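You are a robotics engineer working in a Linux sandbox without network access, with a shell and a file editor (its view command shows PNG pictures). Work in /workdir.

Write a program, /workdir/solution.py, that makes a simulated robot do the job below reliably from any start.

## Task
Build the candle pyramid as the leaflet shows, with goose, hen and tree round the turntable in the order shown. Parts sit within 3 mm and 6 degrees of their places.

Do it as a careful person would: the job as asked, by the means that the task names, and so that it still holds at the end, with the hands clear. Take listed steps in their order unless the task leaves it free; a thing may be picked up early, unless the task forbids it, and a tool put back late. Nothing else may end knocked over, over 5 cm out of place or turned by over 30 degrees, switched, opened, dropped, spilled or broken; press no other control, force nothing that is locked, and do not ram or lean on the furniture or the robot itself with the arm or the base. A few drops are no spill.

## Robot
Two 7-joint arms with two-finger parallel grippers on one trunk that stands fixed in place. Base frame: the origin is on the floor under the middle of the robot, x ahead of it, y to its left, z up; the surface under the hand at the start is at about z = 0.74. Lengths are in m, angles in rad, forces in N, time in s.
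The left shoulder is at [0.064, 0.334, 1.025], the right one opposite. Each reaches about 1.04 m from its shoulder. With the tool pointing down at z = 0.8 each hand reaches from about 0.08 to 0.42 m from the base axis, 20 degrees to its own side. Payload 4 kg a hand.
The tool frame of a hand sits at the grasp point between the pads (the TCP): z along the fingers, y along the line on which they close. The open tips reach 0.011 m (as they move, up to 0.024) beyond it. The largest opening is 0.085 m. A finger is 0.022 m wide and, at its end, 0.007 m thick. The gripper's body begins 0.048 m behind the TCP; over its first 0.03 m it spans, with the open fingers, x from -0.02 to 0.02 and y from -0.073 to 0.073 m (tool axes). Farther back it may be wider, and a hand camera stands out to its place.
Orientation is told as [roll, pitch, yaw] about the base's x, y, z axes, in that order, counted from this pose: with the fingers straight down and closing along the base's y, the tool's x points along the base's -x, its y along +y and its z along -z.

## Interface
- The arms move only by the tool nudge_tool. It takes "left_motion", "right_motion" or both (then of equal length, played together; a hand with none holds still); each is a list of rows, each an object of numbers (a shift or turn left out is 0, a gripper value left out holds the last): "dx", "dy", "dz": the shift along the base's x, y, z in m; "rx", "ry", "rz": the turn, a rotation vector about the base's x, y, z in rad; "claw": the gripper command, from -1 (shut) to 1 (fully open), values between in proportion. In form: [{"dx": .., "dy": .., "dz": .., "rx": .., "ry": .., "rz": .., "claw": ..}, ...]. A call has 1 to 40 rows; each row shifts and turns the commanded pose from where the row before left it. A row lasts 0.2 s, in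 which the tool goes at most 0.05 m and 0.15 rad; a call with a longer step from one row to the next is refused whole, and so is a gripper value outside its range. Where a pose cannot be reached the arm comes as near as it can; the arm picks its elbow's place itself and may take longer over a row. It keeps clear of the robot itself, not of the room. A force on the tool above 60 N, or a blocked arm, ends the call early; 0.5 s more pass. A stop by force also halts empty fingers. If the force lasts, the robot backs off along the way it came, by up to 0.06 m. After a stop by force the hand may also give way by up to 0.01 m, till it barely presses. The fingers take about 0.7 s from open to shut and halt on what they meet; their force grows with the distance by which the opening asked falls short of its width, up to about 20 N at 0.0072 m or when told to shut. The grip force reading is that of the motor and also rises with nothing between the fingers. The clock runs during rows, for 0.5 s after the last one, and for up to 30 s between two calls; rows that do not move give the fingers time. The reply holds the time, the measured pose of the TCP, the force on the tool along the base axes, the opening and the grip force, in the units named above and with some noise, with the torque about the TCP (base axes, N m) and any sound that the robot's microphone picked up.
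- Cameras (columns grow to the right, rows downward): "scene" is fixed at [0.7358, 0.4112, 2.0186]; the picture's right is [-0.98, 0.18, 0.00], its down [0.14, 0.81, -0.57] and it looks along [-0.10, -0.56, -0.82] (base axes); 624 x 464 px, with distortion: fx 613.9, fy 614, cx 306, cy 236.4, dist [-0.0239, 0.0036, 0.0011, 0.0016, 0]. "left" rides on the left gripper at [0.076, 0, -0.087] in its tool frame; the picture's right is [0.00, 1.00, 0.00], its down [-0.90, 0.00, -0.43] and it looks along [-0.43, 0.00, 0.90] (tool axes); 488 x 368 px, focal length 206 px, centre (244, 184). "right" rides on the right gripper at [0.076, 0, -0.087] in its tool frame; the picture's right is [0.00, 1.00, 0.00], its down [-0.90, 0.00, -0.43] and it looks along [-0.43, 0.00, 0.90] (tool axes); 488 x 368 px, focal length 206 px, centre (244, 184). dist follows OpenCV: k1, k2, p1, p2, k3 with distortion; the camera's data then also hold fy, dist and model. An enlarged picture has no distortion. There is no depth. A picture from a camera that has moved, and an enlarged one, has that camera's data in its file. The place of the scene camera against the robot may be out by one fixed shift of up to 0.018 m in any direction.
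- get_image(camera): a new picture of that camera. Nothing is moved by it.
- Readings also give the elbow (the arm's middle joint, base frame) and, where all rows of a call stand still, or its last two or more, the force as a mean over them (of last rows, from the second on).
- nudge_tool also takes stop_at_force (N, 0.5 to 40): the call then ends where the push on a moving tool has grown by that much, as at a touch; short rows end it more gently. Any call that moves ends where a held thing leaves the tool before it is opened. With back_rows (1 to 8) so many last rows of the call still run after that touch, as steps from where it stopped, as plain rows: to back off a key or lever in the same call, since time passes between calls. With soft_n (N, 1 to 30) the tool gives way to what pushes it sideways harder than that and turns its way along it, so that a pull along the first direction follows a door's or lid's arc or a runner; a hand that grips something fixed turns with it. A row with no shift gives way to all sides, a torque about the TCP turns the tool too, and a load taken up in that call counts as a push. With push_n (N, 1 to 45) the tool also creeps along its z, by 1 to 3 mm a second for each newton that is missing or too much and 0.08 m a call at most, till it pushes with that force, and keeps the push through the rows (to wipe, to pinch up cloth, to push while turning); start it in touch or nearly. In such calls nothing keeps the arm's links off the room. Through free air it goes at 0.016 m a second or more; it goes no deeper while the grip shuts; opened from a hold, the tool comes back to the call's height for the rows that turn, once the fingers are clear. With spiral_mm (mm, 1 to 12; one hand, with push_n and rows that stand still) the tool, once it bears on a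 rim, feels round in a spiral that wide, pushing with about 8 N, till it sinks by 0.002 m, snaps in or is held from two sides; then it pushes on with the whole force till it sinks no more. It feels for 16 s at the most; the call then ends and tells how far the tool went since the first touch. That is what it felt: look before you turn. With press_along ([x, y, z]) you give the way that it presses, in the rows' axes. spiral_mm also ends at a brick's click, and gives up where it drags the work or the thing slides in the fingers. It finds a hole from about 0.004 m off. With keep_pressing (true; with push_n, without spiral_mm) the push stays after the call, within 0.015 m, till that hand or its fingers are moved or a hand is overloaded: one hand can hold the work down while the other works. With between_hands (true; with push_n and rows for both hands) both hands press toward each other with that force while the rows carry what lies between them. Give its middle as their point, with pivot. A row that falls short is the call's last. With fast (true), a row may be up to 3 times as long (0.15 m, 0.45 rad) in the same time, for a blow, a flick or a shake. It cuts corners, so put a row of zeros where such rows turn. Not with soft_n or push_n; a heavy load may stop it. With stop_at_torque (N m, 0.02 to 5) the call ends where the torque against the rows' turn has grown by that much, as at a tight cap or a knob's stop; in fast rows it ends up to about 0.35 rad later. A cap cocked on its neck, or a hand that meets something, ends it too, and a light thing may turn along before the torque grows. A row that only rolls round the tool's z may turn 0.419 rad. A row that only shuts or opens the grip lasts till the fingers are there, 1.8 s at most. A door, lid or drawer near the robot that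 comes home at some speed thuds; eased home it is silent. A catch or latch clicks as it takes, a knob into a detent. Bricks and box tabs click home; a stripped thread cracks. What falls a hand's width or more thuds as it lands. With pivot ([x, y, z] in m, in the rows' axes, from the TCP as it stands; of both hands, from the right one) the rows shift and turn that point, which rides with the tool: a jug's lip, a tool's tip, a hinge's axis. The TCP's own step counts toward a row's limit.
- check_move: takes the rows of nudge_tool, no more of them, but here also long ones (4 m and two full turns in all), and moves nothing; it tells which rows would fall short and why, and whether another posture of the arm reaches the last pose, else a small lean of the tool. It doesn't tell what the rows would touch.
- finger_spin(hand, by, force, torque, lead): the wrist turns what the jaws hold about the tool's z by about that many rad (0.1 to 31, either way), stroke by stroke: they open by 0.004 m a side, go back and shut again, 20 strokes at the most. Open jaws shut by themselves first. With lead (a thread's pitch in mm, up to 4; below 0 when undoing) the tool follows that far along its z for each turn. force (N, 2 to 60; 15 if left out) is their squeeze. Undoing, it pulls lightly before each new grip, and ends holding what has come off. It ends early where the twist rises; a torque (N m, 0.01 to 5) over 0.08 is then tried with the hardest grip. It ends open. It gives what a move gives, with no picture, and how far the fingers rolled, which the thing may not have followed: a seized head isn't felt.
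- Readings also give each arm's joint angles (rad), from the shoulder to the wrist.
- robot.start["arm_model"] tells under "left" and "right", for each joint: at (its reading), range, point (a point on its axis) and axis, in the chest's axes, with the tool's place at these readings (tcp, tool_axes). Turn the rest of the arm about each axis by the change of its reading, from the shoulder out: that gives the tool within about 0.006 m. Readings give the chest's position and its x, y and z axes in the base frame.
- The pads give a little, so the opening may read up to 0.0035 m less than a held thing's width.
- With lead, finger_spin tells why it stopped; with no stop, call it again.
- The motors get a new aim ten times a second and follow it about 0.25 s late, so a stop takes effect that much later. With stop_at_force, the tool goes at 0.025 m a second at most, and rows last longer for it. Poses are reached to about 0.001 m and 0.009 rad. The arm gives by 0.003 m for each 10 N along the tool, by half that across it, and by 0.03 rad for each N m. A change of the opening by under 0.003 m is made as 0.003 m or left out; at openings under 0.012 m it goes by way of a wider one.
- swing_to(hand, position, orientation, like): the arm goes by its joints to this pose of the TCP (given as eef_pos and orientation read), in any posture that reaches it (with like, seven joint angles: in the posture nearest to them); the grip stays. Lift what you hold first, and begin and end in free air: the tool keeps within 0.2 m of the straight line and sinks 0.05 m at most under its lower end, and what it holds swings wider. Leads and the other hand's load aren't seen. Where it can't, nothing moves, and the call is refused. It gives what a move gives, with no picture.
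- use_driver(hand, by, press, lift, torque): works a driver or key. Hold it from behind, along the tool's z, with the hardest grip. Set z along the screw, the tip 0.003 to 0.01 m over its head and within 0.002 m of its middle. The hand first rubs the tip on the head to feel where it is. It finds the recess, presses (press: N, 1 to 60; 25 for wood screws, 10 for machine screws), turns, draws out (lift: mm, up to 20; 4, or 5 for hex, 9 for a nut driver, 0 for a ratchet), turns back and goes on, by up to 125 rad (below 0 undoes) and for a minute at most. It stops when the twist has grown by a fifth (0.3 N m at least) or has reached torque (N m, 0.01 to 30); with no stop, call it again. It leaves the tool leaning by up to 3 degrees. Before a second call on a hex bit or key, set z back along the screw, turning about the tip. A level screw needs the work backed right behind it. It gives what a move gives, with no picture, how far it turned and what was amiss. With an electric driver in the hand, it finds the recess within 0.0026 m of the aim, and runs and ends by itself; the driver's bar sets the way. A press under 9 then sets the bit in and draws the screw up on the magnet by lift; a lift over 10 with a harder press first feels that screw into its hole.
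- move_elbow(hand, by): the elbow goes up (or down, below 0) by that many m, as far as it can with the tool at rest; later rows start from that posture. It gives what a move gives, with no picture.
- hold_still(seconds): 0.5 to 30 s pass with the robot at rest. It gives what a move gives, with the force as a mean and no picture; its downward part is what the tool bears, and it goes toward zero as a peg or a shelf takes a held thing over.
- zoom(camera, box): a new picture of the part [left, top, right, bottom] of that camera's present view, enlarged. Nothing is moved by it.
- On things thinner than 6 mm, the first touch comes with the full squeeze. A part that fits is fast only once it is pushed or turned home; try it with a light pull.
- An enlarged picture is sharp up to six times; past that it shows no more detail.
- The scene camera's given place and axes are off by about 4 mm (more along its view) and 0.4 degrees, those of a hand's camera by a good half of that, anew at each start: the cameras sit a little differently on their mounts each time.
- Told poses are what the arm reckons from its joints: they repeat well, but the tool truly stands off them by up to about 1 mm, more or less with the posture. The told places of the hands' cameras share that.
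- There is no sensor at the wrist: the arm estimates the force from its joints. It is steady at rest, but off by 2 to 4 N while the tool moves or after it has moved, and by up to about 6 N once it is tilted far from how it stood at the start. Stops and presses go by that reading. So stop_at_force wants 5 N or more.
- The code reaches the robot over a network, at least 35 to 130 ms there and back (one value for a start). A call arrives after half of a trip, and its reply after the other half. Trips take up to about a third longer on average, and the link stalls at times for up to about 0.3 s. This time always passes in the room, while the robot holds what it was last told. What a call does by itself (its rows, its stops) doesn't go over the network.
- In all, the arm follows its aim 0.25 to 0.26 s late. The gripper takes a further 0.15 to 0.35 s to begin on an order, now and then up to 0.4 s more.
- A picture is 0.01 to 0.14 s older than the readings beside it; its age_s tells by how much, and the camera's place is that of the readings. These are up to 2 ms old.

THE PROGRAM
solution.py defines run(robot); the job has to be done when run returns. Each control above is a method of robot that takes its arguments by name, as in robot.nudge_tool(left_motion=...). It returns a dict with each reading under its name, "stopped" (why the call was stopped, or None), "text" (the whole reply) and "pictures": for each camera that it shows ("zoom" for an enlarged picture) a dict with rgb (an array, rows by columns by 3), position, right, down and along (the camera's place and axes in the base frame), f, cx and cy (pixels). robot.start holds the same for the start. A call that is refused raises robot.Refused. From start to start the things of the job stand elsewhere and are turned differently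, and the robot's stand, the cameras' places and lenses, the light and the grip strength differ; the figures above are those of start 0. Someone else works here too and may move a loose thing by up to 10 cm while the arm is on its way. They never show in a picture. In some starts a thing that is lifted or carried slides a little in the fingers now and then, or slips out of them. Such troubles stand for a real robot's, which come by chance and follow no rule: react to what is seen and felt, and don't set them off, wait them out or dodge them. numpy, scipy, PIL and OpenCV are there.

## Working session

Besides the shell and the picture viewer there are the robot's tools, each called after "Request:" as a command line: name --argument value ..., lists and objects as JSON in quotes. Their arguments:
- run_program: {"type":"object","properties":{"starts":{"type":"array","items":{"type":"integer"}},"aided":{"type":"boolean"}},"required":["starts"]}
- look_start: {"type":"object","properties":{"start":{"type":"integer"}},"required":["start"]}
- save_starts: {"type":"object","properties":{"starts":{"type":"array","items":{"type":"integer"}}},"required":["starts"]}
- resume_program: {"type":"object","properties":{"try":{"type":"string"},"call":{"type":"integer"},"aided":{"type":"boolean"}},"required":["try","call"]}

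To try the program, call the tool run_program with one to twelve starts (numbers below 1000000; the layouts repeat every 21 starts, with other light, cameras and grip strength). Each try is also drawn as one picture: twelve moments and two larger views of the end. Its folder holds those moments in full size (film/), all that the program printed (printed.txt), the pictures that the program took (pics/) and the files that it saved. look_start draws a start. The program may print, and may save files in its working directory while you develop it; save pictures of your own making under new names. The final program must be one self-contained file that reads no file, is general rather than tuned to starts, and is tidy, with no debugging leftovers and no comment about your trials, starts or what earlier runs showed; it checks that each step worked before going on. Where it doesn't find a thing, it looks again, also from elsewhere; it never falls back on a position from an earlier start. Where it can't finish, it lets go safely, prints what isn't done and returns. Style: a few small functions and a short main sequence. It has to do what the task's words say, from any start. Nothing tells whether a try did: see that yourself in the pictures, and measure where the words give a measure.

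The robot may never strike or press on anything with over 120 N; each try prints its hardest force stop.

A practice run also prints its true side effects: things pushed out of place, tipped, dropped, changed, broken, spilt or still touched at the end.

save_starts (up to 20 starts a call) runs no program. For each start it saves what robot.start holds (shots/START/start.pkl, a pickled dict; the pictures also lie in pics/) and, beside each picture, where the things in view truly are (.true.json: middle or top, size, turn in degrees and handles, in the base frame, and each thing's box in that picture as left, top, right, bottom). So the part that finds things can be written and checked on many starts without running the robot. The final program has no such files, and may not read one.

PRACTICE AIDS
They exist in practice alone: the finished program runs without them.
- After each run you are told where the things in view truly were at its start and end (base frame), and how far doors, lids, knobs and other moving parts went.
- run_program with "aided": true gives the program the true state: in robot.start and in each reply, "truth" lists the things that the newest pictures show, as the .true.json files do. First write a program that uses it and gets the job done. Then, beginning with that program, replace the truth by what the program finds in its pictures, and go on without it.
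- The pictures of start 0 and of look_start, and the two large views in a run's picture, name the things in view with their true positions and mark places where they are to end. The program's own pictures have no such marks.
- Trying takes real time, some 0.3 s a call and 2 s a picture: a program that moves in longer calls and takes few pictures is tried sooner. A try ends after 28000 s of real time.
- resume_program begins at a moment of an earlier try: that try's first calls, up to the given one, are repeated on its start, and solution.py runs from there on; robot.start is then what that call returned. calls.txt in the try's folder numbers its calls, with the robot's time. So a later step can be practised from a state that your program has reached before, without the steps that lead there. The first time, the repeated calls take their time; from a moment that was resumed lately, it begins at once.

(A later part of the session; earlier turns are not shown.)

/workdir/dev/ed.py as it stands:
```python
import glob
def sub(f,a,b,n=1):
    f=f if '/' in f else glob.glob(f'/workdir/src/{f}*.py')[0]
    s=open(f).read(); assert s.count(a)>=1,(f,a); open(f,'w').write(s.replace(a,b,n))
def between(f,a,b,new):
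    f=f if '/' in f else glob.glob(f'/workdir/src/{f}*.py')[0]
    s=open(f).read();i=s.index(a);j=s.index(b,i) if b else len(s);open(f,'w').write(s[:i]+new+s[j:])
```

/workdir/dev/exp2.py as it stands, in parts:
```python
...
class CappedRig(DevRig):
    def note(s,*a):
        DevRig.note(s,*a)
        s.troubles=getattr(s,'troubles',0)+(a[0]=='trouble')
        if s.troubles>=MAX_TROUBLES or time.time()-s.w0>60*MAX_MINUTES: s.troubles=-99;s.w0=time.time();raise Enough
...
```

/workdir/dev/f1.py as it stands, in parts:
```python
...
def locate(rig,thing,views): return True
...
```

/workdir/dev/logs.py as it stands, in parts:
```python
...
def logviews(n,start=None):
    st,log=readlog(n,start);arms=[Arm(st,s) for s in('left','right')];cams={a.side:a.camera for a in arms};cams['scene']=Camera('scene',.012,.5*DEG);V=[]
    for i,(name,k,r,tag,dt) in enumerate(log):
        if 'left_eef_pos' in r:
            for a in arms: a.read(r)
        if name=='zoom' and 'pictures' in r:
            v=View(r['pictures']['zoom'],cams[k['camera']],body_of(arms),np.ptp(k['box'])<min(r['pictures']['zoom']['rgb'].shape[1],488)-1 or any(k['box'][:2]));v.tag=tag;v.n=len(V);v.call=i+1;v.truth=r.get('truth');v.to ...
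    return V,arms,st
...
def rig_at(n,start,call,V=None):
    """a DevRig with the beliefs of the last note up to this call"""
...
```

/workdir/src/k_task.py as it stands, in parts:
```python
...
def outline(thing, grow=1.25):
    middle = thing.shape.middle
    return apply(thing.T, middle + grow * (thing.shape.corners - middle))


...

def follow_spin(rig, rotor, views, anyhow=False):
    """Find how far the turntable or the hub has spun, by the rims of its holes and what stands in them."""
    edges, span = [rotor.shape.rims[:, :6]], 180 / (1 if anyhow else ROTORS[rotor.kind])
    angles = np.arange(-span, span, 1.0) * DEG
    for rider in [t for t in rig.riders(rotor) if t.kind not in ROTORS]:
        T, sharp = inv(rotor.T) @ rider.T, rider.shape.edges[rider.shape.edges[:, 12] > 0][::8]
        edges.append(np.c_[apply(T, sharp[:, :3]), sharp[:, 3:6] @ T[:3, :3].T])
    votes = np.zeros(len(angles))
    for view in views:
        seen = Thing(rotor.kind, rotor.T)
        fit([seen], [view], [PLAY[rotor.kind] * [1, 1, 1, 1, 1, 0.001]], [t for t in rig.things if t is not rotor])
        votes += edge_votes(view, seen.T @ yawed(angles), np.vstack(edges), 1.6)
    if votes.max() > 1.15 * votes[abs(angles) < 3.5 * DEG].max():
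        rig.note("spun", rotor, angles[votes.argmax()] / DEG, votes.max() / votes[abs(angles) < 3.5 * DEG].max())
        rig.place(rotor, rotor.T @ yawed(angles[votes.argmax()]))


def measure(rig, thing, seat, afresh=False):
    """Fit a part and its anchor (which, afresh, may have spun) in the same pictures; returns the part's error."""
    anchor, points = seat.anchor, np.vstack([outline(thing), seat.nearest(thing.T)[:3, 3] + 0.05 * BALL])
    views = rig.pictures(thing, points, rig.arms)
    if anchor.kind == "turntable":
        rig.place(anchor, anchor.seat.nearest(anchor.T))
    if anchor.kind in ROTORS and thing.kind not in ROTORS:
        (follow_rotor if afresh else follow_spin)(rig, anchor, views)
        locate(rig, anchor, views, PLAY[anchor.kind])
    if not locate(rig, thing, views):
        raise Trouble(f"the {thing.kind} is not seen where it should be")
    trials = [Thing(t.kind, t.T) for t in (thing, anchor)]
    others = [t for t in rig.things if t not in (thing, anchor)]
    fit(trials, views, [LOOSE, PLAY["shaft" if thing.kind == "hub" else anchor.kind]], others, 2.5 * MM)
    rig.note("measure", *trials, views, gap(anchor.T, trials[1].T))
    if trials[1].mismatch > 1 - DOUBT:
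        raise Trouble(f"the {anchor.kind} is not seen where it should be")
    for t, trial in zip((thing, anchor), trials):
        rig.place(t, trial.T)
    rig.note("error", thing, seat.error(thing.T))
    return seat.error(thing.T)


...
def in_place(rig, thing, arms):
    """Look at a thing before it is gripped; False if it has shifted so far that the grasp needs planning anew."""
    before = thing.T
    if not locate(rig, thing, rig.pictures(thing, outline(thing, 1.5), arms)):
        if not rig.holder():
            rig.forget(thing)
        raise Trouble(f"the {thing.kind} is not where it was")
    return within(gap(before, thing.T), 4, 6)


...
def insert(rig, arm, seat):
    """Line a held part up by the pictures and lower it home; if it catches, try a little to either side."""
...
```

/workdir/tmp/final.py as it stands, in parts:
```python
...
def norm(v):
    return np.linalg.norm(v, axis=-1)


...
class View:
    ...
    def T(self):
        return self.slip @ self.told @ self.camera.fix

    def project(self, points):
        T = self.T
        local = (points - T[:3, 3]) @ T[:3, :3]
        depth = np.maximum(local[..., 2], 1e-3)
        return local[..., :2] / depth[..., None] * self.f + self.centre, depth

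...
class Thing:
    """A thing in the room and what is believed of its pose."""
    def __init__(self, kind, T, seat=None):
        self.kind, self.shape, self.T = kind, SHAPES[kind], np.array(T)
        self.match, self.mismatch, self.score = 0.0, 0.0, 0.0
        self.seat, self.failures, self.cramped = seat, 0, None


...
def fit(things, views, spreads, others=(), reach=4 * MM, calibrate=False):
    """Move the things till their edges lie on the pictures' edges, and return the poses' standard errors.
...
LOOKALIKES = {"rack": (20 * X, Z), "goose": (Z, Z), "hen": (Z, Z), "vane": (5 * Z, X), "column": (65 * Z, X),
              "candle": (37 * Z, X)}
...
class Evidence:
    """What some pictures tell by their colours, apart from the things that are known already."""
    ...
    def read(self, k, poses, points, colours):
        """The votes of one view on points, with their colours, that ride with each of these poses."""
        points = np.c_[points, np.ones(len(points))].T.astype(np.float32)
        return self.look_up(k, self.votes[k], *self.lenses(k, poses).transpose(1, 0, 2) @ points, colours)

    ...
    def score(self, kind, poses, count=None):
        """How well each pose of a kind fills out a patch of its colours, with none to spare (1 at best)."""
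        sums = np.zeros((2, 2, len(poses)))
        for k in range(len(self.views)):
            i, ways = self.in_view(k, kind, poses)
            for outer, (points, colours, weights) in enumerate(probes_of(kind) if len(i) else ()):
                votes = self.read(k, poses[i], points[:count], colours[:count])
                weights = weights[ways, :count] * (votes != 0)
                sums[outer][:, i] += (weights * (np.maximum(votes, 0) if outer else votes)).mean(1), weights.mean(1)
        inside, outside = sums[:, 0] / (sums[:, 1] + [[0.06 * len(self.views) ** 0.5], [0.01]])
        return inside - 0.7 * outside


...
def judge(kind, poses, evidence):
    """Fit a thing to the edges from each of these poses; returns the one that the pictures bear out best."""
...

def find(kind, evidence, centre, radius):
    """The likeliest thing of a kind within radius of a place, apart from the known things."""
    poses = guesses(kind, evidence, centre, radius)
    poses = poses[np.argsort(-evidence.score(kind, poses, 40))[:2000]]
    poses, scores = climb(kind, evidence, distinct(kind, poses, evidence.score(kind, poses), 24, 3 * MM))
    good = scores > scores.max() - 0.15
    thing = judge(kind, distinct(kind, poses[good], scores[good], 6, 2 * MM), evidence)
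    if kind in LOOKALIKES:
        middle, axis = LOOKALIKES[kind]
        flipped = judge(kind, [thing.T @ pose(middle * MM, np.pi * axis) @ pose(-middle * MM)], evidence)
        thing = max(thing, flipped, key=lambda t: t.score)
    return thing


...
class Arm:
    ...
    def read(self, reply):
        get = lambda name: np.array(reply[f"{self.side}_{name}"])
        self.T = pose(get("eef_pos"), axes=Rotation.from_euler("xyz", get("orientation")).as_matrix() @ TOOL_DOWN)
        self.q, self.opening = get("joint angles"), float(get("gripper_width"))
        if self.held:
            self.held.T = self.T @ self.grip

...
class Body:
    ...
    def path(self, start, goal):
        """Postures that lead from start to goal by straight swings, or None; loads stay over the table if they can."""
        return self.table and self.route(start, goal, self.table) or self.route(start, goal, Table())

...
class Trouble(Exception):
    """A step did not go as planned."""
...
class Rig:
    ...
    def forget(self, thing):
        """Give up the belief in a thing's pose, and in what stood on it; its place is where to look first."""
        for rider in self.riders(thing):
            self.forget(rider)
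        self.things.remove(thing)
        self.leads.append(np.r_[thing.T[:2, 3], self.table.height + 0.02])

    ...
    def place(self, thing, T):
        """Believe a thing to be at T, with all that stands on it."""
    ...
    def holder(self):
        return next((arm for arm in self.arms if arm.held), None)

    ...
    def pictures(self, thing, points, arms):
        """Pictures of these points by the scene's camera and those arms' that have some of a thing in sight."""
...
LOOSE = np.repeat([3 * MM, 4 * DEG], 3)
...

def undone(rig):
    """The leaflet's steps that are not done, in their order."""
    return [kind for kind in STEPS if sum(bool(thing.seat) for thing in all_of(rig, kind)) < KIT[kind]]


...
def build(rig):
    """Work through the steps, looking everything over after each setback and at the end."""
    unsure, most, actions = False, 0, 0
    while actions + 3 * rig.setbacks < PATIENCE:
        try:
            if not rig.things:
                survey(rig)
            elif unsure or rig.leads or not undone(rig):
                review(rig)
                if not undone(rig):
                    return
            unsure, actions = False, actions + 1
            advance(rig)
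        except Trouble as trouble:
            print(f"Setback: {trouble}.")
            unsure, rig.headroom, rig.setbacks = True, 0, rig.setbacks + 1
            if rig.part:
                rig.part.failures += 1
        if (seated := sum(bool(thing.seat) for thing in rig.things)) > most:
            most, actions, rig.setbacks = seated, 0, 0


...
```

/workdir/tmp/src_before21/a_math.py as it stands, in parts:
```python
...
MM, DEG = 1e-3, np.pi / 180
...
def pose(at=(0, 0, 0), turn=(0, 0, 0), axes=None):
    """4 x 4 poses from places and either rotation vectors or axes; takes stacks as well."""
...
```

```bash
cd /workdir && cp -r src tmp/src_before23 && python3 - <<'E'
import sys;sys.path.insert(0,'dev')
from ed import *
sub('e_fit',"self.seat, self.failures, self.cramped = seat, 0, None","self.seat, self.failures, self.cramped = seat, 0, None\n        self.faith = np.inf     # by how much the pictures favour this pose over its likeness turned end for end")
sub('f_find','''        middle, axis = LOOKALIKES[kind]
        flipped = judge(kind, [thing.T @ pose(middle * MM, np.pi * axis) @ pose(-middle * MM)], evidence)
        thing = max(thing, flipped, key=lambda t: t.score)
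''','''        thing = max(thing, judge(kind, [flipped(thing)], evidence), key=lambda t: t.score - 0.2 * (t.T[2, 2] < -0.9))
        thing.faith = np.inf if kind == "column" else 0.0       # a column is the same either way up
''')
sub('f_find','''def find(kind, evidence, centre, radius):''','''def flipped(thing):
    """The pose, turned end for end, in which a thing looks almost as it does."""
    middle, axis = LOOKALIKES[thing.kind]
    return thing.T @ pose(middle * MM, np.pi * axis) @ pose(-middle * MM)


def find(kind, evidence, centre, radius):''')
sub('f_find',"[[0.06 * len(self.views) ** 0.5], [0.01]]","[[0.06 * max(1, len(self.views)) ** 0.5], [0.01]]")
sub('k_task','''def follow_spin(rig, rotor''','''def tell_ends(rig, thing, views):
    """Weigh a part against its likeness turned end for end, and believe the one that all pictures so far favour."""
    if thing.faith < 0.25:
        twin = Thing(thing.kind, flipped(thing))
        fit([twin], views, [LOOSE], [t for t in rig.things if t is not thing])
        thing.faith += thing.match - twin.match
        rig.note("ends", thing, twin, thing.faith)
        if thing.faith < -0.03:
            thing.faith = -thing.faith
            rig.place(thing, twin.T)


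def follow_spin(rig, rotor''')
sub('k_task','''        raise Trouble(f"the {thing.kind} is not seen where it should be")
    trials =''','''        raise Trouble(f"the {thing.kind} is not seen where it should be")
    if afresh or not rig.holder():
        tell_ends(rig, thing, views)
    trials =''')
sub('k_task','''    before = thing.T
    if not locate(rig, thing, rig.pictures(thing, outline(thing, 1.5), arms)):
        if not rig.holder():
            rig.forget(thing)
        raise Trouble(f"the {thing.kind} is not where it was")
''','''    before, views = thing.T, rig.pictures(thing, outline(thing, 1.5), arms)
    if not locate(rig, thing, views):
        if not rig.holder():
            rig.forget(thing)
        raise Trouble(f"the {thing.kind} is not where it was")
    tell_ends(rig, thing, views)
''')
sub('m_main',"        except Trouble as trouble:\n            print(f\"Setback: {trouble}.\")\n            rig.note","        except SETBACKS as trouble:\n            print(f\"Setback: {trouble}.\")\n            rig.note")
sub('m_main',"            except Trouble as trouble:","            except SETBACKS as trouble:")
sub('m_main','''the job

def undone''','''the job

SETBACKS = (Trouble, ValueError, cv2.error)     # the last two come from fits that the pictures give too little to go on


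def undone''')
E
grep -n "def restore" -A22 dev/lib*.py | head -40; grep -n "Thing(" src/*.py | cut -c1-150; sed -n 1,30p src/a_math.py; python3 dev/build.py
```

```text
dev/lib.py:76:def restore(rig,note):
dev/lib.py-77-    rig.things=[Thing(k,T) for k,T in note['things']]
dev/lib.py-78-    for t,s in zip(rig.things,note['seats']):
dev/lib.py-79-        if s: t.seat=Seat(t.kind,rig.things[s[0]],np.zeros(3));t.seat.local=s[1];rig.part=t
dev/lib.py-80-    for a,(h,grip,width,aim) in zip(rig.arms,note['hands']):
dev/lib.py-81-        a.held,a.grip,a.width,a.aim=(rig.things[h] if h else None),grip,width,aim
dev/lib.py-82-    for c in [a.camera for a in rig.arms]+[rig.scene]: c.fix=note['fix'][c.name]
dev/lib.py-83-    rig.table.height,rig.table.sides=note.get('table',(rig.things[0].T[2,3] if rig.things else TABLE,rig.table.sides))
src/f_find.py:339:        thing = Thing(kind, T)
src/f_find.py:387:    leaflet = Thing("leaflet", best[1])
src/k_task.py:92:            built.things.append(Thing(kind, seats[0].poses()[0], seats[0]))
src/k_task.py:116:        trial = Thing(thing.kind, best.T if count % 2 else thing.T)
src/k_task.py:134:        twin = Thing(thing.kind, flipped(thing))
src/k_task.py:152:        seen = Thing(rotor.kind, rotor.T)
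src/k_task.py:173:    trials = [Thing(t.kind, t.T) for t in (thing, anchor)]
src/k_task.py:199:    part = Thing(worker.held.kind, pose(seat.depth * seat.anchor.T[:3, 2]) @ tool @ worker.grip)
src/k_task.py:275:    trials = [Thing(holder.kind, T) for T in (holder.T, carried @ holder.T)]
src/k_task.py:563:        part.cramped = bool(early) and not fetch(rig, [Thing(part.kind, away @ part.T)], grown)
src/l_survey.py:82:            if likeness(rig, Thing(kind, seat.rest(thing.T)), views_of(thing, views)) > max(worth) - 0.1:
src/l_survey.py:179:    trial = Thing(thing.kind, thing.T)
src/l_survey.py:218:        six = [Thing("vane", T) for T in turns @ vanes[0].seat.rest(vanes[0].T)]
import contextlib
import functools
import itertools
import types

import cv2
import numpy as np
from scipy.sparse.csgraph import dijkstra
from scipy.spatial import ConvexHull, cKDTree
from scipy.spatial.transform import Rotation

MM, DEG = 1e-3, np.pi / 180
X, Y, Z = np.eye(3)
CHANCE = np.random.default_rng(0)

TABLE = 0.74                                        # rough height of the table's top
PIXEL_ORIGIN = 0.5                                  # told centres count from the first pixel's corner
EDGE_FLOOR = 0.012                                  # weakest step of log colour that counts as an edge
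SURE = 0.6                                          # share of a thing's edges that must be seen to believe in it
DOUBT = 0.36                                        # share under which a thing is not where it was thought to be
VIEW_SLIP = np.repeat([1 * MM, 0.1 * DEG], 3)       # how far a camera's pose may be out from view to view
HEADROOM = 0.24                                     # height kept over the table while things on it are unknown
TRAVEL_ROOM = 0.02                                  # room kept round the arm and its load on the way
GRIP_ROOM = 2.2 * MM                                # room kept round the fingers as they take or leave a part
GRIP_PLAY = 10 * MM                                 # how much wider than a part the fingers come at it
STAND_OFF = 0.055                                   # how far back from a part the hand stops to look
HOVER = 0.022                                       # how far over its seat's mouth a part is first held
RAKE = 0.036                                        # how far apart the fingers are as they draw a part nearer
SHUT = 1.2 * MM                                     # fingers that close further than this hold nothing
PASS_COST = 2.5                                     # what passing a part from hand to hand counts for in a plan
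2697 lines; longest 130
```

```bash
cd /workdir && sed -n 48,62p src/c_shapes.py; sed -n 3,15p src/f_find.py; cat dev/last.py; grep -E "yoke" runs/022_start39/notes.txt | grep -vE "slot|seat |locate" | awk '$1>560 && $1<640' | cut -c1-130
```

```text
def yoke_shape():
    solids, holes = lathe([(16.2, 0), (16.2, 12)], RED), [(6.8, (0, 0, 0))]
    for a in THIRDS:
        solids += lathe([(14.9, 0), (14.9, 12)], RED, polar(SOCKET_CIRCLE, a))
        solids += block((0, SOCKET_CIRCLE), (-9, 9), (-0.1, 12.1), RED, 1.5, yawed(a * DEG))
        holes.append((7.1, polar(SOCKET_CIRCLE, a)))
    return Shape(solids, [round_rim(r, z, at, way) for r, at in holes for z, way in ((12, 1), (0, -1))])


def hub_shape():
    solids = lathe([(12, 0), (12, 6)]) + lathe([(31, 6)] + rounded(31, 28.1, 1), sides=48)
    solids += lathe([(7.9, 28.1), (7, 32.1), (7.9, 37), (7.9, 47.1), (2, 54)], RED)
    return Shape(solids, [rim(apply(yawed(k * DEG), square_rim(4.2, 28.1, X * HOLE_CIRCLE))) for k in SIXTHS])


# ---------------------------------------------------------------- finding things

# Which way is up, in a part's own frame, when it lies at rest. Whatever is not listed stands flat.
BIRD_RESTS = (Z, Z, Y, -Y, (1, 0, 0.15), (-0.6, 0, -0.1))
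RESTS = {"turntable": (Z, (0.31, 0, 0.95), (0.95, 0, -0.33)), "yoke": (Z,), "column": (X, Z), "candle": (X, Z),
         "hub": (Z, Z, X, (0.67, 0, -0.74)), "tree": (Z, X), "goose": BIRD_RESTS, "hen": BIRD_RESTS,
         "vane": ((0, -0.91, 0.42), (0.14, -0.99, 0.06), (-0.19, -0.6, 0.78), (-0.08, 0.53, -0.85), (0, 0.9, -0.3),
                  (0.25, -0.4, 0.88))}
TELLING = {"turntable": RED, "yoke": RED, "hub": RED, "hen": RED, "goose": GREEN, "tree": GREEN, "candle": YELLOW}
# A point (mm) and an axis about which half a turn leaves a thing looking much the same.
LOOKALIKES = {"rack": (20 * X, Z), "goose": (Z, Z), "hen": (Z, Z), "vane": (5 * Z, X), "column": (65 * Z, X),
              "candle": (37 * Z, X)}
WAYS = polar(np.sqrt(1 - np.linspace(-1, 1, 150) ** 2), 137.5 * np.arange(150), np.linspace(-1, 1, 150))
"""the end of some tries, from the program's last scene pictures: python3 dev/last.py run"""
import sys,glob,cv2,numpy as np,json
ims=[]
for d in sorted(sum((glob.glob(f'/workdir/runs/{int(r):03d}_start*') for r in sys.argv[1:]),[])):
    P=sorted(glob.glob(d+'/pics/*.png'),key=lambda p:int(p.split('/')[-1].split('_')[0]))[-8:]
    def wood(p):
        im=cv2.imread(p).astype(int);h,w=im.shape[:2];c=im[h//4:3*h//4,w//4:3*w//4];return ((c[...,2]-c[...,1]>60)&(c[...,1]-c[...,0]<12)).sum()
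    im=cv2.imread(max(P[-5:],key=wood));h,w=im.shape[:2];im=cv2.resize(im[:,(w-h)//2:(w+h)//2],(430,430),interpolation=cv2.INTER_CUBIC);cv2.putText(im,d.split('/')[-1],(3,16),0,.6,(0,255,0),1);ims.append(im)
while len(ims)%3: ims.append(ims[0]*0)
cv2.imwrite('/workdir/tmp/v.png',np.vstack([np.hstack(ims[i:i+3]) for i in range(0,len(ims),3)]))
567 t=962 c=303 plan yoke 0.6013 left [2] [0.018] 0
575 t=976 c=304 plan yoke 0.1118 left [148] [0.018] 0
578 t=982 c=304 trouble the yoke slipped out of the left hand
590 t=994 c=306 review v272,273,274,275,276,277,278,279 [yoke]
606 t=1033 c=311 found yoke(0.97) 0.4327
606 t=1033 c=311 plan yoke 1.097 left [3] [0.018] 0
614 t=1050 c=312 plan yoke 0.06724 left [148] [0.018] 0
620 t=1060 c=313 measure yoke(0.82) base(0.81) v286,287 [0.2 -0.4 -0.1 | -0.0 0.0 -0.0]
620 t=1060 c=313 error yoke(0.82) [-0.4 -0.5 68.8 | -0.7 0.6 0.1]
623 t=1062 c=313 measure yoke(0.83) base(0.83) v288,289 [-0.1 0.1 -0.1 | -0.0 0.0 -0.0]
623 t=1062 c=313 error yoke(0.82) [0.4 -0.3 49.7 | 0.0 0.1 0.1]
626 t=1069 c=314 measure yoke(0.79) base(0.88) v290,291 [0.1 -0.1 0.0 | -0.0 0.0 -0.1]
626 t=1069 c=314 error yoke(0.78) [0.6 0.3 0.4 | 0.1 0.1 0.2]
631 t=1073 c=314 measure yoke(0.80) base(0.87) v292,293 [0.0 -0.1 0.2 | 0.0 0.0 0.0]
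631 t=1073 c=314 error yoke(0.80) [0.8 0.2 0.7 | 0.1 0.1 0.2]
```

```bash
cd /workdir && export OPENBLAS_NUM_THREADS=1 && cat > dev/k16.py <<'E'
exec(open('/workdir/dev/logs.py').read())
V,arms,st=logviews(22,39)
rig=rig_at(22,39,664,V)
vs=[v for v in V if 653<v.call<=676]
for _ in range(3):
    t=find('candle',Evidence(vs,rig.things,rig.table),rig.things[0].T[:3,3],.3);print(t.match,t.score,t.T[:3,2].round(2),t.T[:3,3].round(3),t.faith)
rig=rig_at(22,39,739,V);t=[t for t in rig.things if t.kind=='candle' and not t.seat][0];t.faith=0
print(t.T[:3,2]);vs=[V[340]];locate(rig,t,vs);tell_ends(rig,t,vs);print(t.T[:3,2],t.faith)
V,arms,st=logviews(22,21)
rig=rig_at(22,21,847,V);vs=[V[396],V[397]]
t=min([t for t in rig.things if t.kind=='vane' and not t.seat],key=lambda t:norm(vs[0].project(t.T[:3,3])[0]-vs[0].size/2));t.faith=0
print(t.T[:3,2]);locate(rig,t,vs);tell_ends(rig,t,vs);print(t.T[:3,2],t.faith)
E
timeout 500 python3 dev/k16.py 2>&1 | cut -c1-160; rm tmp/d1.pkl tmp/d2.pkl; df -h /workdir | tail -1
```

```text
0.8595890410958904 1.0033740818423578 [-0. -0.  1.] [0.72  0.199 0.77 ] 0.0
0.856418918918919 1.0167619266864516 [-0. -0.  1.] [0.72  0.199 0.77 ] 0.0
0.8595600676818951 1.0289278998871663 [-0. -0.  1.] [0.72  0.199 0.77 ] 0.0
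[ 0.0019  0.0017 -1.    ]
0 t=0 c=0 locate candle(0.80) v340 0 [-0.5 0.4 0.1 | 0.0 0.3 0.7]
0 t=0 c=0 ends candle(0.80) candle(0.87) -0.07228
[ 0.0032 -0.0028  1.    ] 0.07228090766823159
[ 0.1001  0.0053 -0.995 ]
0 t=0 c=0 locate vane(0.80) v396,397 0 [-0.5 0.8 0.0 | 0.2 -0.8 -0.1]
0 t=0 c=0 ends vane(0.80) vane(0.87) -0.06953
[-0.112  -0.0009  0.9937] 0.0695317959468903
/dev/vda        252G   13G   69G  16% /
```

```bash
cd /workdir && python3 dev/build.py install && cp solution.py tmp/final_v1.py
python3 -c "import ast;ast.parse(open('solution.py').read())" && grep -nE "note\(|open\(|pickle|start [0-9]|run [0-9]|trial run|debug" solution.py | head
```

```text
2697 lines; longest 130
```

Request:
run_program --starts '[20,43,65]'

```text
start 20: the program ran to its end; ended at 1070 s after 722 calls; force stops 0; side effects: none; picture: runs/023_start20/film.png
truly, at the start (base frame, m): pyramid base middle [0.687, 0.051, 0.764], turned -85.0 degrees; turned column middle [0.643, 0.34, 0.82], turned -88.0 degrees; pyramid candle middle [0.583, 0.339, 0.791], turned -88.0 degrees; turned column middle [0.645, 0.285, 0.82], turned -88.0 degrees; pyramid candle middle [0.585, 0.284, 0.791], turned -88.0 degrees; turned column middle [0.646, 0.23, 0.82], turned -88.0 degrees; pyramid candle middle [0.586, 0.229, 0.791], turned -88.0 degrees; pyramid turntable middle [0.636, 0.566, 0.822], turned -155.0 degrees; wooden goose middle [0.554, -0.125, 0.765], turned -166.0 degrees; wooden hen middle [0.615, -0.16, 0.759], turned -77.0 degrees; wooden apple tree middle [0.595, -0.417, 0.765], turned 121.0 degrees; pyramid yoke middle [0.807, 0.351, 0.755], turned 33.0 degrees; vane hub middle [0.594, -0.299, 0.767], turned -173.0 degrees; pyramid vane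 middle [0.763, -0.116, 0.772], turned 1.0 degrees; pyramid vane middle [0.76, -0.206, 0.766], turned -2.0 degrees; pyramid vane middle [0.872, -0.281, 0.751], turned -118.0 degrees
truly, at the end (base frame, m): pyramid base middle [0.687, 0.051, 0.764], turned -85.0 degrees; turned column middle [0.644, 0.111, 0.837], turned -118.0 degrees; pyramid candle middle [0.727, 0.136, 0.809], turned -112.0 degrees; turned column middle [0.656, -0.016, 0.837], turned -71.0 degrees; pyramid candle middle [0.594, 0.042, 0.809], turned -126.0 degrees; turned column middle [0.761, 0.057, 0.837], turned -86.0 degrees; pyramid candle middle [0.742, -0.027, 0.809], turned -100.0 degrees; pyramid turntable middle [0.687, 0.051, 0.853], turned 110.0 degrees; wooden goose middle [0.719, 0.061, 0.818], turned 111.0 degrees; wooden hen middle [0.662, 0.074, 0.812], turned -129.0 degrees; wooden apple tree middle [0.681, 0.017, 0.818], turned 101.0 degrees; pyramid yoke middle [0.676, 0.066, 0.895], turned 35.0 degrees; vane hub middle [0.687, 0.05, 0.946], turned 137.0 degrees; pyramid vane middle [0.74, 0.001, 0.944], turned -43.0 degrees; pyramid vane middle [0.671, -0.02, 0.944], turned -103.0 degrees; pyramid vane middle [0.618, 0.032, 0.945], turned -166.0 degrees
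The pyramid is built.

start 43: the program ran to its end; ended at 1019 s after 741 calls; force stops 0; side effects: none; picture: runs/023_start43/film.png
truly, at the start (base frame, m): pyramid base middle [0.651, 0.102, 0.764], turned -94.0 degrees; turned column middle [0.657, 0.39, 0.82], turned -108.0 degrees; pyramid candle middle [0.599, 0.409, 0.791], turned -108.0 degrees; turned column middle [0.64, 0.338, 0.82], turned -108.0 degrees; pyramid candle middle [0.583, 0.356, 0.791], turned -108.0 degrees; turned column middle [0.623, 0.286, 0.82], turned -108.0 degrees; pyramid candle middle [0.566, 0.304, 0.791], turned -108.0 degrees; pyramid turntable middle [0.778, 0.542, 0.82], turned 37.0 degrees; wooden goose middle [0.592, -0.117, 0.765], turned 108.0 degrees; wooden hen middle [0.877, -0.227, 0.759], turned -55.0 degrees; wooden apple tree middle [0.61, -0.319, 0.765], turned -13.0 degrees; pyramid yoke middle [0.948, 0.3, 0.76], turned -154.0 degrees; vane hub middle [0.609, -0.202, 0.767], turned -122.0 degrees; pyramid vane middle [0.824, 0.112, 0.751], turned 59.0 degrees; pyramid vane middle [0.768, -0.157, 0.772], turned -5.0 degrees; pyramid vane middle [0.764, -0.212, 0.772], turned -5.0 degrees
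truly, at the end (base frame, m): pyramid base middle [0.651, 0.102, 0.764], turned -94.0 degrees; turned column middle [0.725, 0.097, 0.837], turned 95.0 degrees; pyramid candle middle [0.703, 0.18, 0.809], turned -167.0 degrees; turned column middle [0.618, 0.168, 0.837], turned -127.0 degrees; pyramid candle middle [0.692, 0.017, 0.809], turned -57.0 degrees; turned column middle [0.609, 0.041, 0.837], turned -78.0 degrees; pyramid candle middle [0.557, 0.108, 0.809], turned -140.0 degrees; pyramid turntable middle [0.65, 0.102, 0.853], turned 36.0 degrees; wooden goose middle [0.666, 0.132, 0.818], turned 156.0 degrees; wooden hen middle [0.616, 0.1, 0.812], turned -83.0 degrees; wooden apple tree middle [0.67, 0.075, 0.818], turned -166.0 degrees; pyramid yoke middle [0.64, 0.086, 0.895], turned 146.0 degrees; vane hub middle [0.651, 0.102, 0.946], turned -147.0 degrees; pyramid vane middle [0.591, 0.062, 0.945], turned -145.0 degrees; pyramid vane middle [0.711, 0.142, 0.944], turned 33.0 degrees; pyramid vane middle [0.655, 0.03, 0.944], turned -87.0 degrees
The pyramid is built.

start 65: the program ran to its end; ended at 1486 s after 936 calls; force stops 0; side effects: none; picture: runs/023_start65/film.png
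truly, at the start (base frame, m): pyramid base middle [0.702, 0.131, 0.764], turned -90.0 degrees; turned column middle [0.67, 0.4, 0.82], turned -90.0 degrees; pyramid candle middle [0.61, 0.4, 0.791], turned -90.0 degrees; turned column middle [0.67, 0.345, 0.82], turned -90.0 degrees; pyramid candle middle [0.61, 0.345, 0.791], turned -90.0 degrees; turned column middle [0.67, 0.29, 0.82], turned -90.0 degrees; pyramid candle middle [0.61, 0.29, 0.791], turned -90.0 degrees; pyramid turntable middle [0.525, 0.542, 0.82], turned -133.0 degrees; wooden goose middle [0.548, 0.101, 0.765], turned 132.0 degrees; wooden hen middle [0.533, 0.043, 0.759], turned 38.0 degrees; wooden apple tree middle [0.607, -0.311, 0.765], turned 72.0 degrees; pyramid yoke middle [0.818, 0.456, 0.751], turned -125.0 degrees; vane hub middle [0.601, -0.408, 0.767], turned 79.0 degrees; pyramid vane middle [0.752, -0.059, 0.772], turned 0.0 degrees; pyramid vane middle [0.752, -0.114, 0.772], turned 0.0 degrees; pyramid vane middle [0.888, -0.09, 0.751], turned -101.0 degrees
truly, at the end (base frame, m): pyramid base middle [0.701, 0.131, 0.764], turned -90.0 degrees; turned column middle [0.775, 0.131, 0.837], turned 90.0 degrees; pyramid candle middle [0.748, 0.212, 0.809], turned -124.0 degrees; turned column middle [0.664, 0.195, 0.837], turned -131.0 degrees; pyramid candle middle [0.748, 0.049, 0.809], turned -45.0 degrees; turned column middle [0.664, 0.067, 0.837], turned -61.0 degrees; pyramid candle middle [0.607, 0.131, 0.809], turned -126.0 degrees; pyramid turntable middle [0.701, 0.131, 0.853], turned -168.0 degrees; wooden goose middle [0.696, 0.164, 0.818], turned -167.0 degrees; wooden hen middle [0.675, 0.109, 0.812], turned -47.0 degrees; wooden apple tree middle [0.734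, 0.12, 0.818], turned 78.0 degrees; pyramid yoke middle [0.692, 0.114, 0.895], turned 150.0 degrees; vane hub middle [0.701, 0.131, 0.946], turned 69.0 degrees; pyramid vane middle [0.748, 0.075, 0.944], turned -50.0 degrees; pyramid vane middle [0.773, 0.142, 0.944], turned 9.0 degrees; pyramid vane middle [0.727, 0.198, 0.944], turned 69.0 degrees
Setback: the column would not go in.
Setback: the column would not go in.
Setback: the vane slipped out of the left hand.
Setback: the vane slipped out of the right hand.
The pyramid is built.
```

View /workdir/runs/023_start20/film.png

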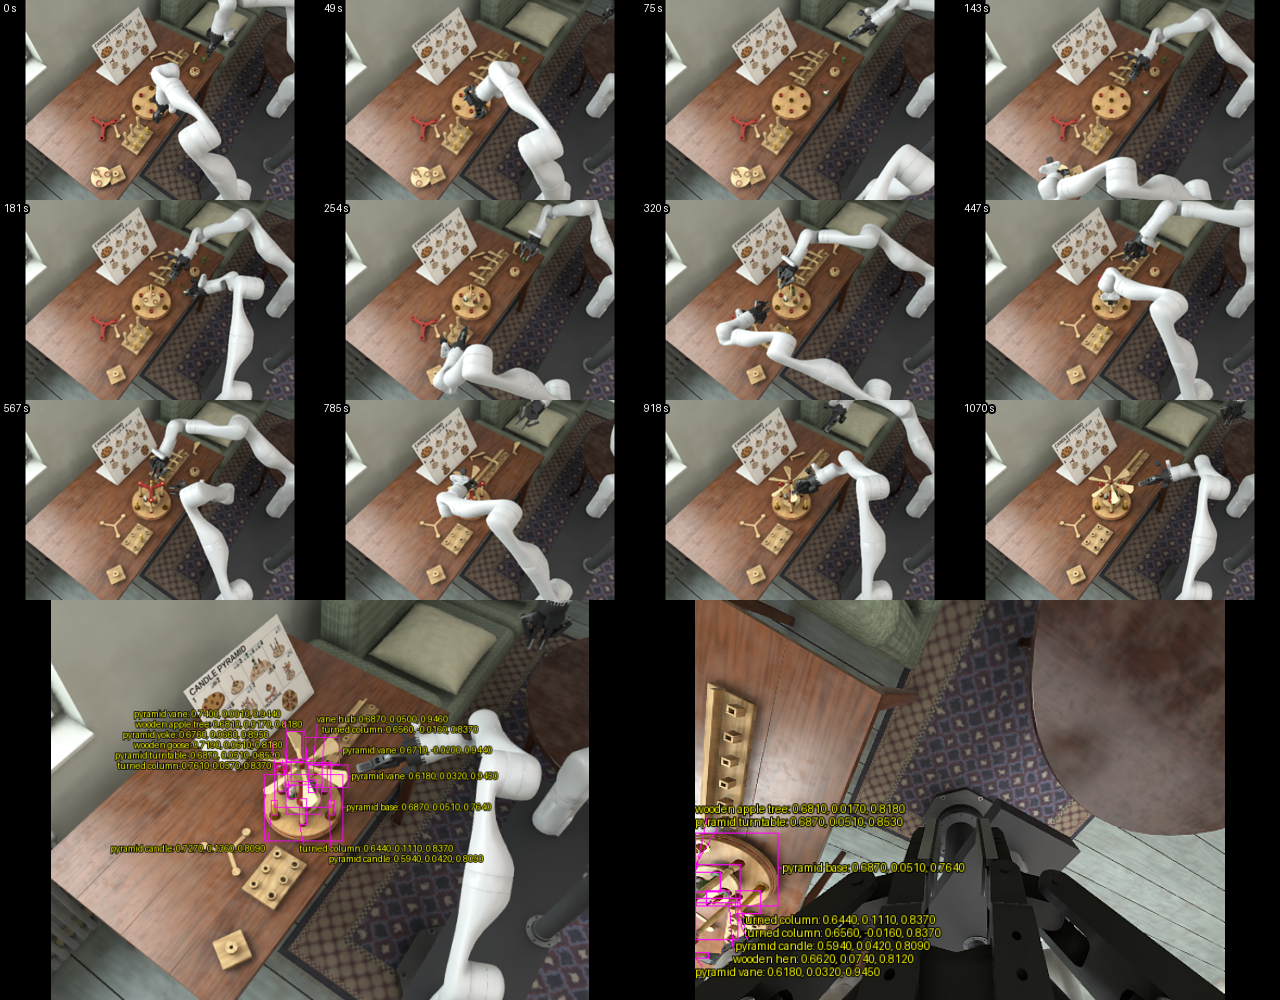

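```bash
cd /workdir && python3 dev/last.py 23; ls runs/023_start65 runs/023_start65/film
```

```text
runs/023_start65:
calls.txt
film
film.png
pics
printed.txt
solution.py

runs/023_start65/film:
00_0s.png
01_37s.png
02_83s.png
03_157s.png
04_236s.png
05_329s.png
06_508s.png
07_712s.png
08_924s.png
09_1080s.png
10_1270s.png
11_1486s.png
```

View /workdir/tmp/v.png

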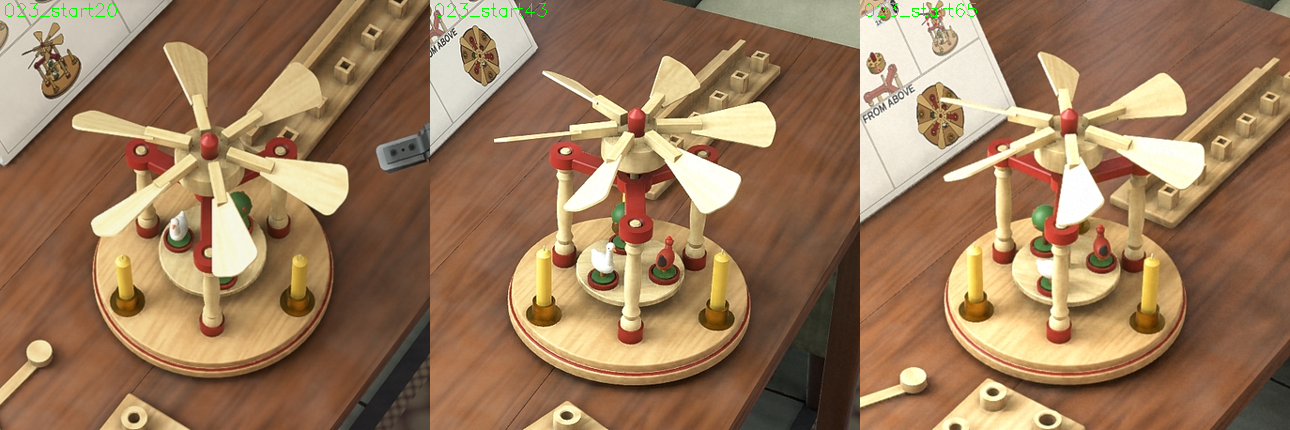

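```bash
cd /workdir && tail -12 runs/023_start20/calls.txt | cut -c1-250; grep -n "" runs/023_start65/calls.txt | sed -n 190,215p | cut -c1-200; ls runs/023_start65/pics | wc -l;  ls runs/023_start65/pics | head -5
```

```text
703 1033.1 s nudge_tool
704 1034.1 s nudge_tool
705 1035.2 s nudge_tool
706 1035.3 s zoom
707 1035.5 s zoom
708 1035.6 s zoom
709 1069.5 s swing_to
710 1069.6 s zoom
711 1069.8 s zoom
712 1069.9 s zoom
713 1070.0 s zoom
714 1070.1 s zoom
190:190 318.3 s zoom
191:191 318.5 s zoom
192:192 322.6 s nudge_tool
193:193 322.7 s zoom
194:194 322.9 s zoom
195:195 325.6 s nudge_tool
196:196 325.7 s zoom
197:197 325.9 s zoom
198:198 328.4 s nudge_tool
199:199 329.5 s nudge_tool
200:200 330.5 s nudge_tool
201:201 330.7 s zoom
202:202 330.8 s zoom
203:203 334.0 s nudge_tool
204:204 335.9 s swing_to
205:205 338.8 s swing_to
206:206 341.2 s swing_to
207:207 346.0 s swing_to
208:208 348.4 s swing_to
209:209 351.0 s swing_to
210:210 351.1 s zoom
211:211 351.3 s zoom
212:212 353.3 s nudge_tool
213:213 354.9 s nudge_tool
214:214 356.2 s nudge_tool
215:215 358.6 s nudge_tool
888
000_left.json
000_left.png
000_right.json
000_right.png
000_scene.json
```

```bash
cd /workdir && cat src/h_path.py; ls runs/023_start20/pics | tail -24 | tr '\n' ' '; cat dev/k1.py | head -30
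```

```text
# ---------------------------------------------------------------- free space and paths

LEVERS = np.array([0.8, 0.8, 0.5, 0.6, 0.3, 0.33, 0.1])     # about how far a joint's turn of 1 rad takes the hand


class Space:
    """What an arm has to keep clear of: the table's top and a cloud of points."""

    def __init__(self, table, clouds):
        self.table, self.tree = table, cKDTree(np.vstack(clouds), balanced_tree=False)

    def clearance(self, points, radii=0.0, limit=0.03):
        """The least room round each set of points (or balls), counted up to limit."""
        far = self.tree.query(points, distance_upper_bound=limit + np.max(radii))[0]
        return np.minimum((np.minimum(far, points[..., 2] - self.table) - radii).min(-1), limit)

    def between_fingers(self, tool, width, margin):
        """Whether anything lies in the space that the fingers sweep as they shut to this width."""
        half = np.array([0.011, (width + GRIP_PLAY) / 2 + 0.007, 0.02])
        middle = tool @ pose((finger_tip(width) - half[2]) * Z)
        near = self.tree.data[self.tree.query_ball_point(middle[:3, 3], norm(half + 2 * MM))]
        return (abs(apply(inv(middle), near)) < half + margin).all(1).any()


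class Body:
    """An arm with a given opening and load, thinned out for checking paths."""

    def __init__(self, arm, space, opening=None, load=None, table=None):
        self.arm, self.space, self.table = arm, space, table
        points = arm.hand(opening).skin[:, :3]
        if load is not None:
            points = np.vstack([points, load])
        self.points = points[np.unique(np.round(points / 0.012), axis=0, return_index=True)[1]]

    def gap(self, q, limit=0.03):
        """The least room between the arm and the space's contents in each posture, counted up to limit."""
        middles, radii, tool = self.arm.balls(q)
        return np.minimum(self.space.clearance(middles, radii, limit),
                          self.space.clearance(apply(tool, self.points), 4 * MM, limit))

    def room(self, q):
        return np.minimum(self.gap(q), self.arm.mount_room(*self.arm.balls(q)[:2]))

    def waypoints(self, ends):
        """Postures drawn back from either end, the same with the other end's wrist, and blends of them."""
        steps = [[0, 0, 0.04], [0, 0, 0.1], [0, 0, 0.18], [-0.05, 0, 0.04], [-0.1, 0, 0.1], [-0.15, 0, 0.2]]
        nodes = []
        for q, far, T in zip(ends, ends[::-1], self.arm.forward(ends)[0]):
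            out = unit((T[:3, 3] - self.arm.shoulder) * [1, 1, 0])
            tools = np.vstack([pose(np.array(steps) @ [out, np.cross(Z, out), Z]) @ T, T @ pose(np.outer((-0.04, -0.1), Z))])
            drawn, ok = self.arm.follow(q, tools)
            drawn = np.vstack([drawn[ok], q - np.outer((0.2, 0.45, 0.8), np.eye(7)[1])])
            nodes += [drawn, np.where(np.arange(7) < 4, drawn, far)]
        nodes = np.vstack(nodes)
        a, b = CHANCE.choice(nodes, (2, 50))
        blends = a + CHANCE.random((50, 1)) * (b - a) + CHANCE.normal(size=a.shape) * CHANCE.uniform(0, 0.4, (50, 1))
        return np.vstack([nodes, blends])

    def path(self, start, goal):
        """Postures that lead from start to goal by straight swings, or None; loads stay over the table if they can."""
        return self.table and self.route(start, goal, self.table) or self.route(start, goal, Table())

    def route(self, start, goal, table):
        ends, inside = np.array([start, goal]), lambda q: table.margin(self.arm.forward(q)[0][:, :3, 3])
        margins, brink = self.room(ends) - 2 * MM, min(0.11, *inside(ends)) - 0.01

        def free(q):
            need = np.minimum((margins + 0.04 * abs(q[:, None] - ends) @ LEVERS).min(1), TRAVEL_ROOM)
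            return ((self.room(q) >= need) & (inside(q) > brink)
                    & (self.arm.slack(q) > min(0.1, *self.arm.slack(ends)) - 0.01))

        def passable(a, b):
            q = np.linspace(a, b, int(abs(b - a) @ LEVERS / 0.025) + 5)
            return all(free(q[k::4]).all() for k in (1, 3, 2, 0))

        if passable(start, goal):
            return [goal]
        nodes, known = ends, {(0, 1): False}
        for _ in range(3):
            fresh = self.waypoints(ends)[0 if nodes is ends else -50:]
            nodes = np.vstack([nodes, fresh[free(fresh)]])
            cost = abs(nodes[:, None] - nodes).max(2) + 0.2 * norm(nodes[:, None] - nodes) + 0.5
            for _ in range(120):
                for (a, b), ok in known.items():
                    cost[a, b] = cost[b, a] = cost[a, b] if ok else np.inf
                total, before = dijkstra(cost, indices=0, return_predecessors=True)
                if np.isinf(total[1]):
                    break
                stops = [1]
                while stops[0]:
                    stops.insert(0, before[stops[0]])
                for edge in zip(stops, stops[1:]):
                    if not known.setdefault(edge, known.get(edge) or passable(*nodes[list(edge)])):
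                        break
                else:
                    return list(nodes[stops[1:]])
        return None
757_zoom.json 757_zoom.png 759_zoom.json 759_zoom.png 760_zoom.json 760_zoom.png 761_zoom.json 761_zoom.png 765_zoom.json 765_zoom.png 766_zoom.json 766_zoom.png 767_zoom.json 767_zoom.png 769_zoom.json 769_zoom.png 770_zoom.json 770_zoom.png 771_zoom.json 771_zoom.png 772_zoom.json 772_zoom.png 773_zoom.json 773_zoom.png exec(open('/workdir/dev/logs.py').read())
def hid(rig,pts):
    eye=np.array(rig.lenses['scene']['position']);return 1-in_sight(eye,pts,[],body_of(rig.arms)).mean()
S=[load(n) for n in range(20)];R=np.random.default_rng(0);out=[]
cams=[np.array(s['pictures']['scene']['position']) for s in S]
for it in range(150):
    n=it%20;st=S[n] if it else readlog(21,39)[0]
    W=rough_things(truth(n if it else 18));base=[t for t in W if t.kind=='base'][0]
    rig=DevRig(Fake(st));rig.out=sys.stdout;rig.headroom=HEADROOM;rig.things=[]
    if it>=20:
        aim=np.mean([t.T[:3,3] for t in W],0)+R.normal(size=3)*[.05,.05,0];a0=np.arctan2(*(-aim[1::-1]))/DEG
        eye=aim+R.uniform(.85,1.35)*bearing(a0+R.choice([-1,1])*R.uniform(25,80),R.uniform(35,62))
        rig.lenses['scene'].update(position=eye,along=unit(aim-eye))
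        if hid(rig,np.array([aim]))>0: continue
    pts=np.vstack([apply(t.T,t.shape.skin[::len(t.shape.skin)//20,:3]) for t in W]);bp=apply(base.T,base.shape.skin[::40,:3])
    t0=time.time()
    if len(sys.argv)>1: rig.hiding=lambda a,q:0
    for a in rig.arms: rig.park(a)
    a=(hid(rig,bp),hid(rig,pts));c=rig.robot.clock
    rig.things=[base]
    for x in rig.arms: rig.park(x)
    b=(hid(rig,bp),hid(rig,pts));out.append(a+b+(c,time.time()-t0))
    if max(a+b)>.15 or not it:print(it,np.round(rig.lenses['scene']['position'],2),'base/kit hidden %.2f %.2f'%a,'then %.2f %.2f'%b,[x.q.round(1) for x in rig.arms][0])
print(len(out),np.mean(out,0))
```

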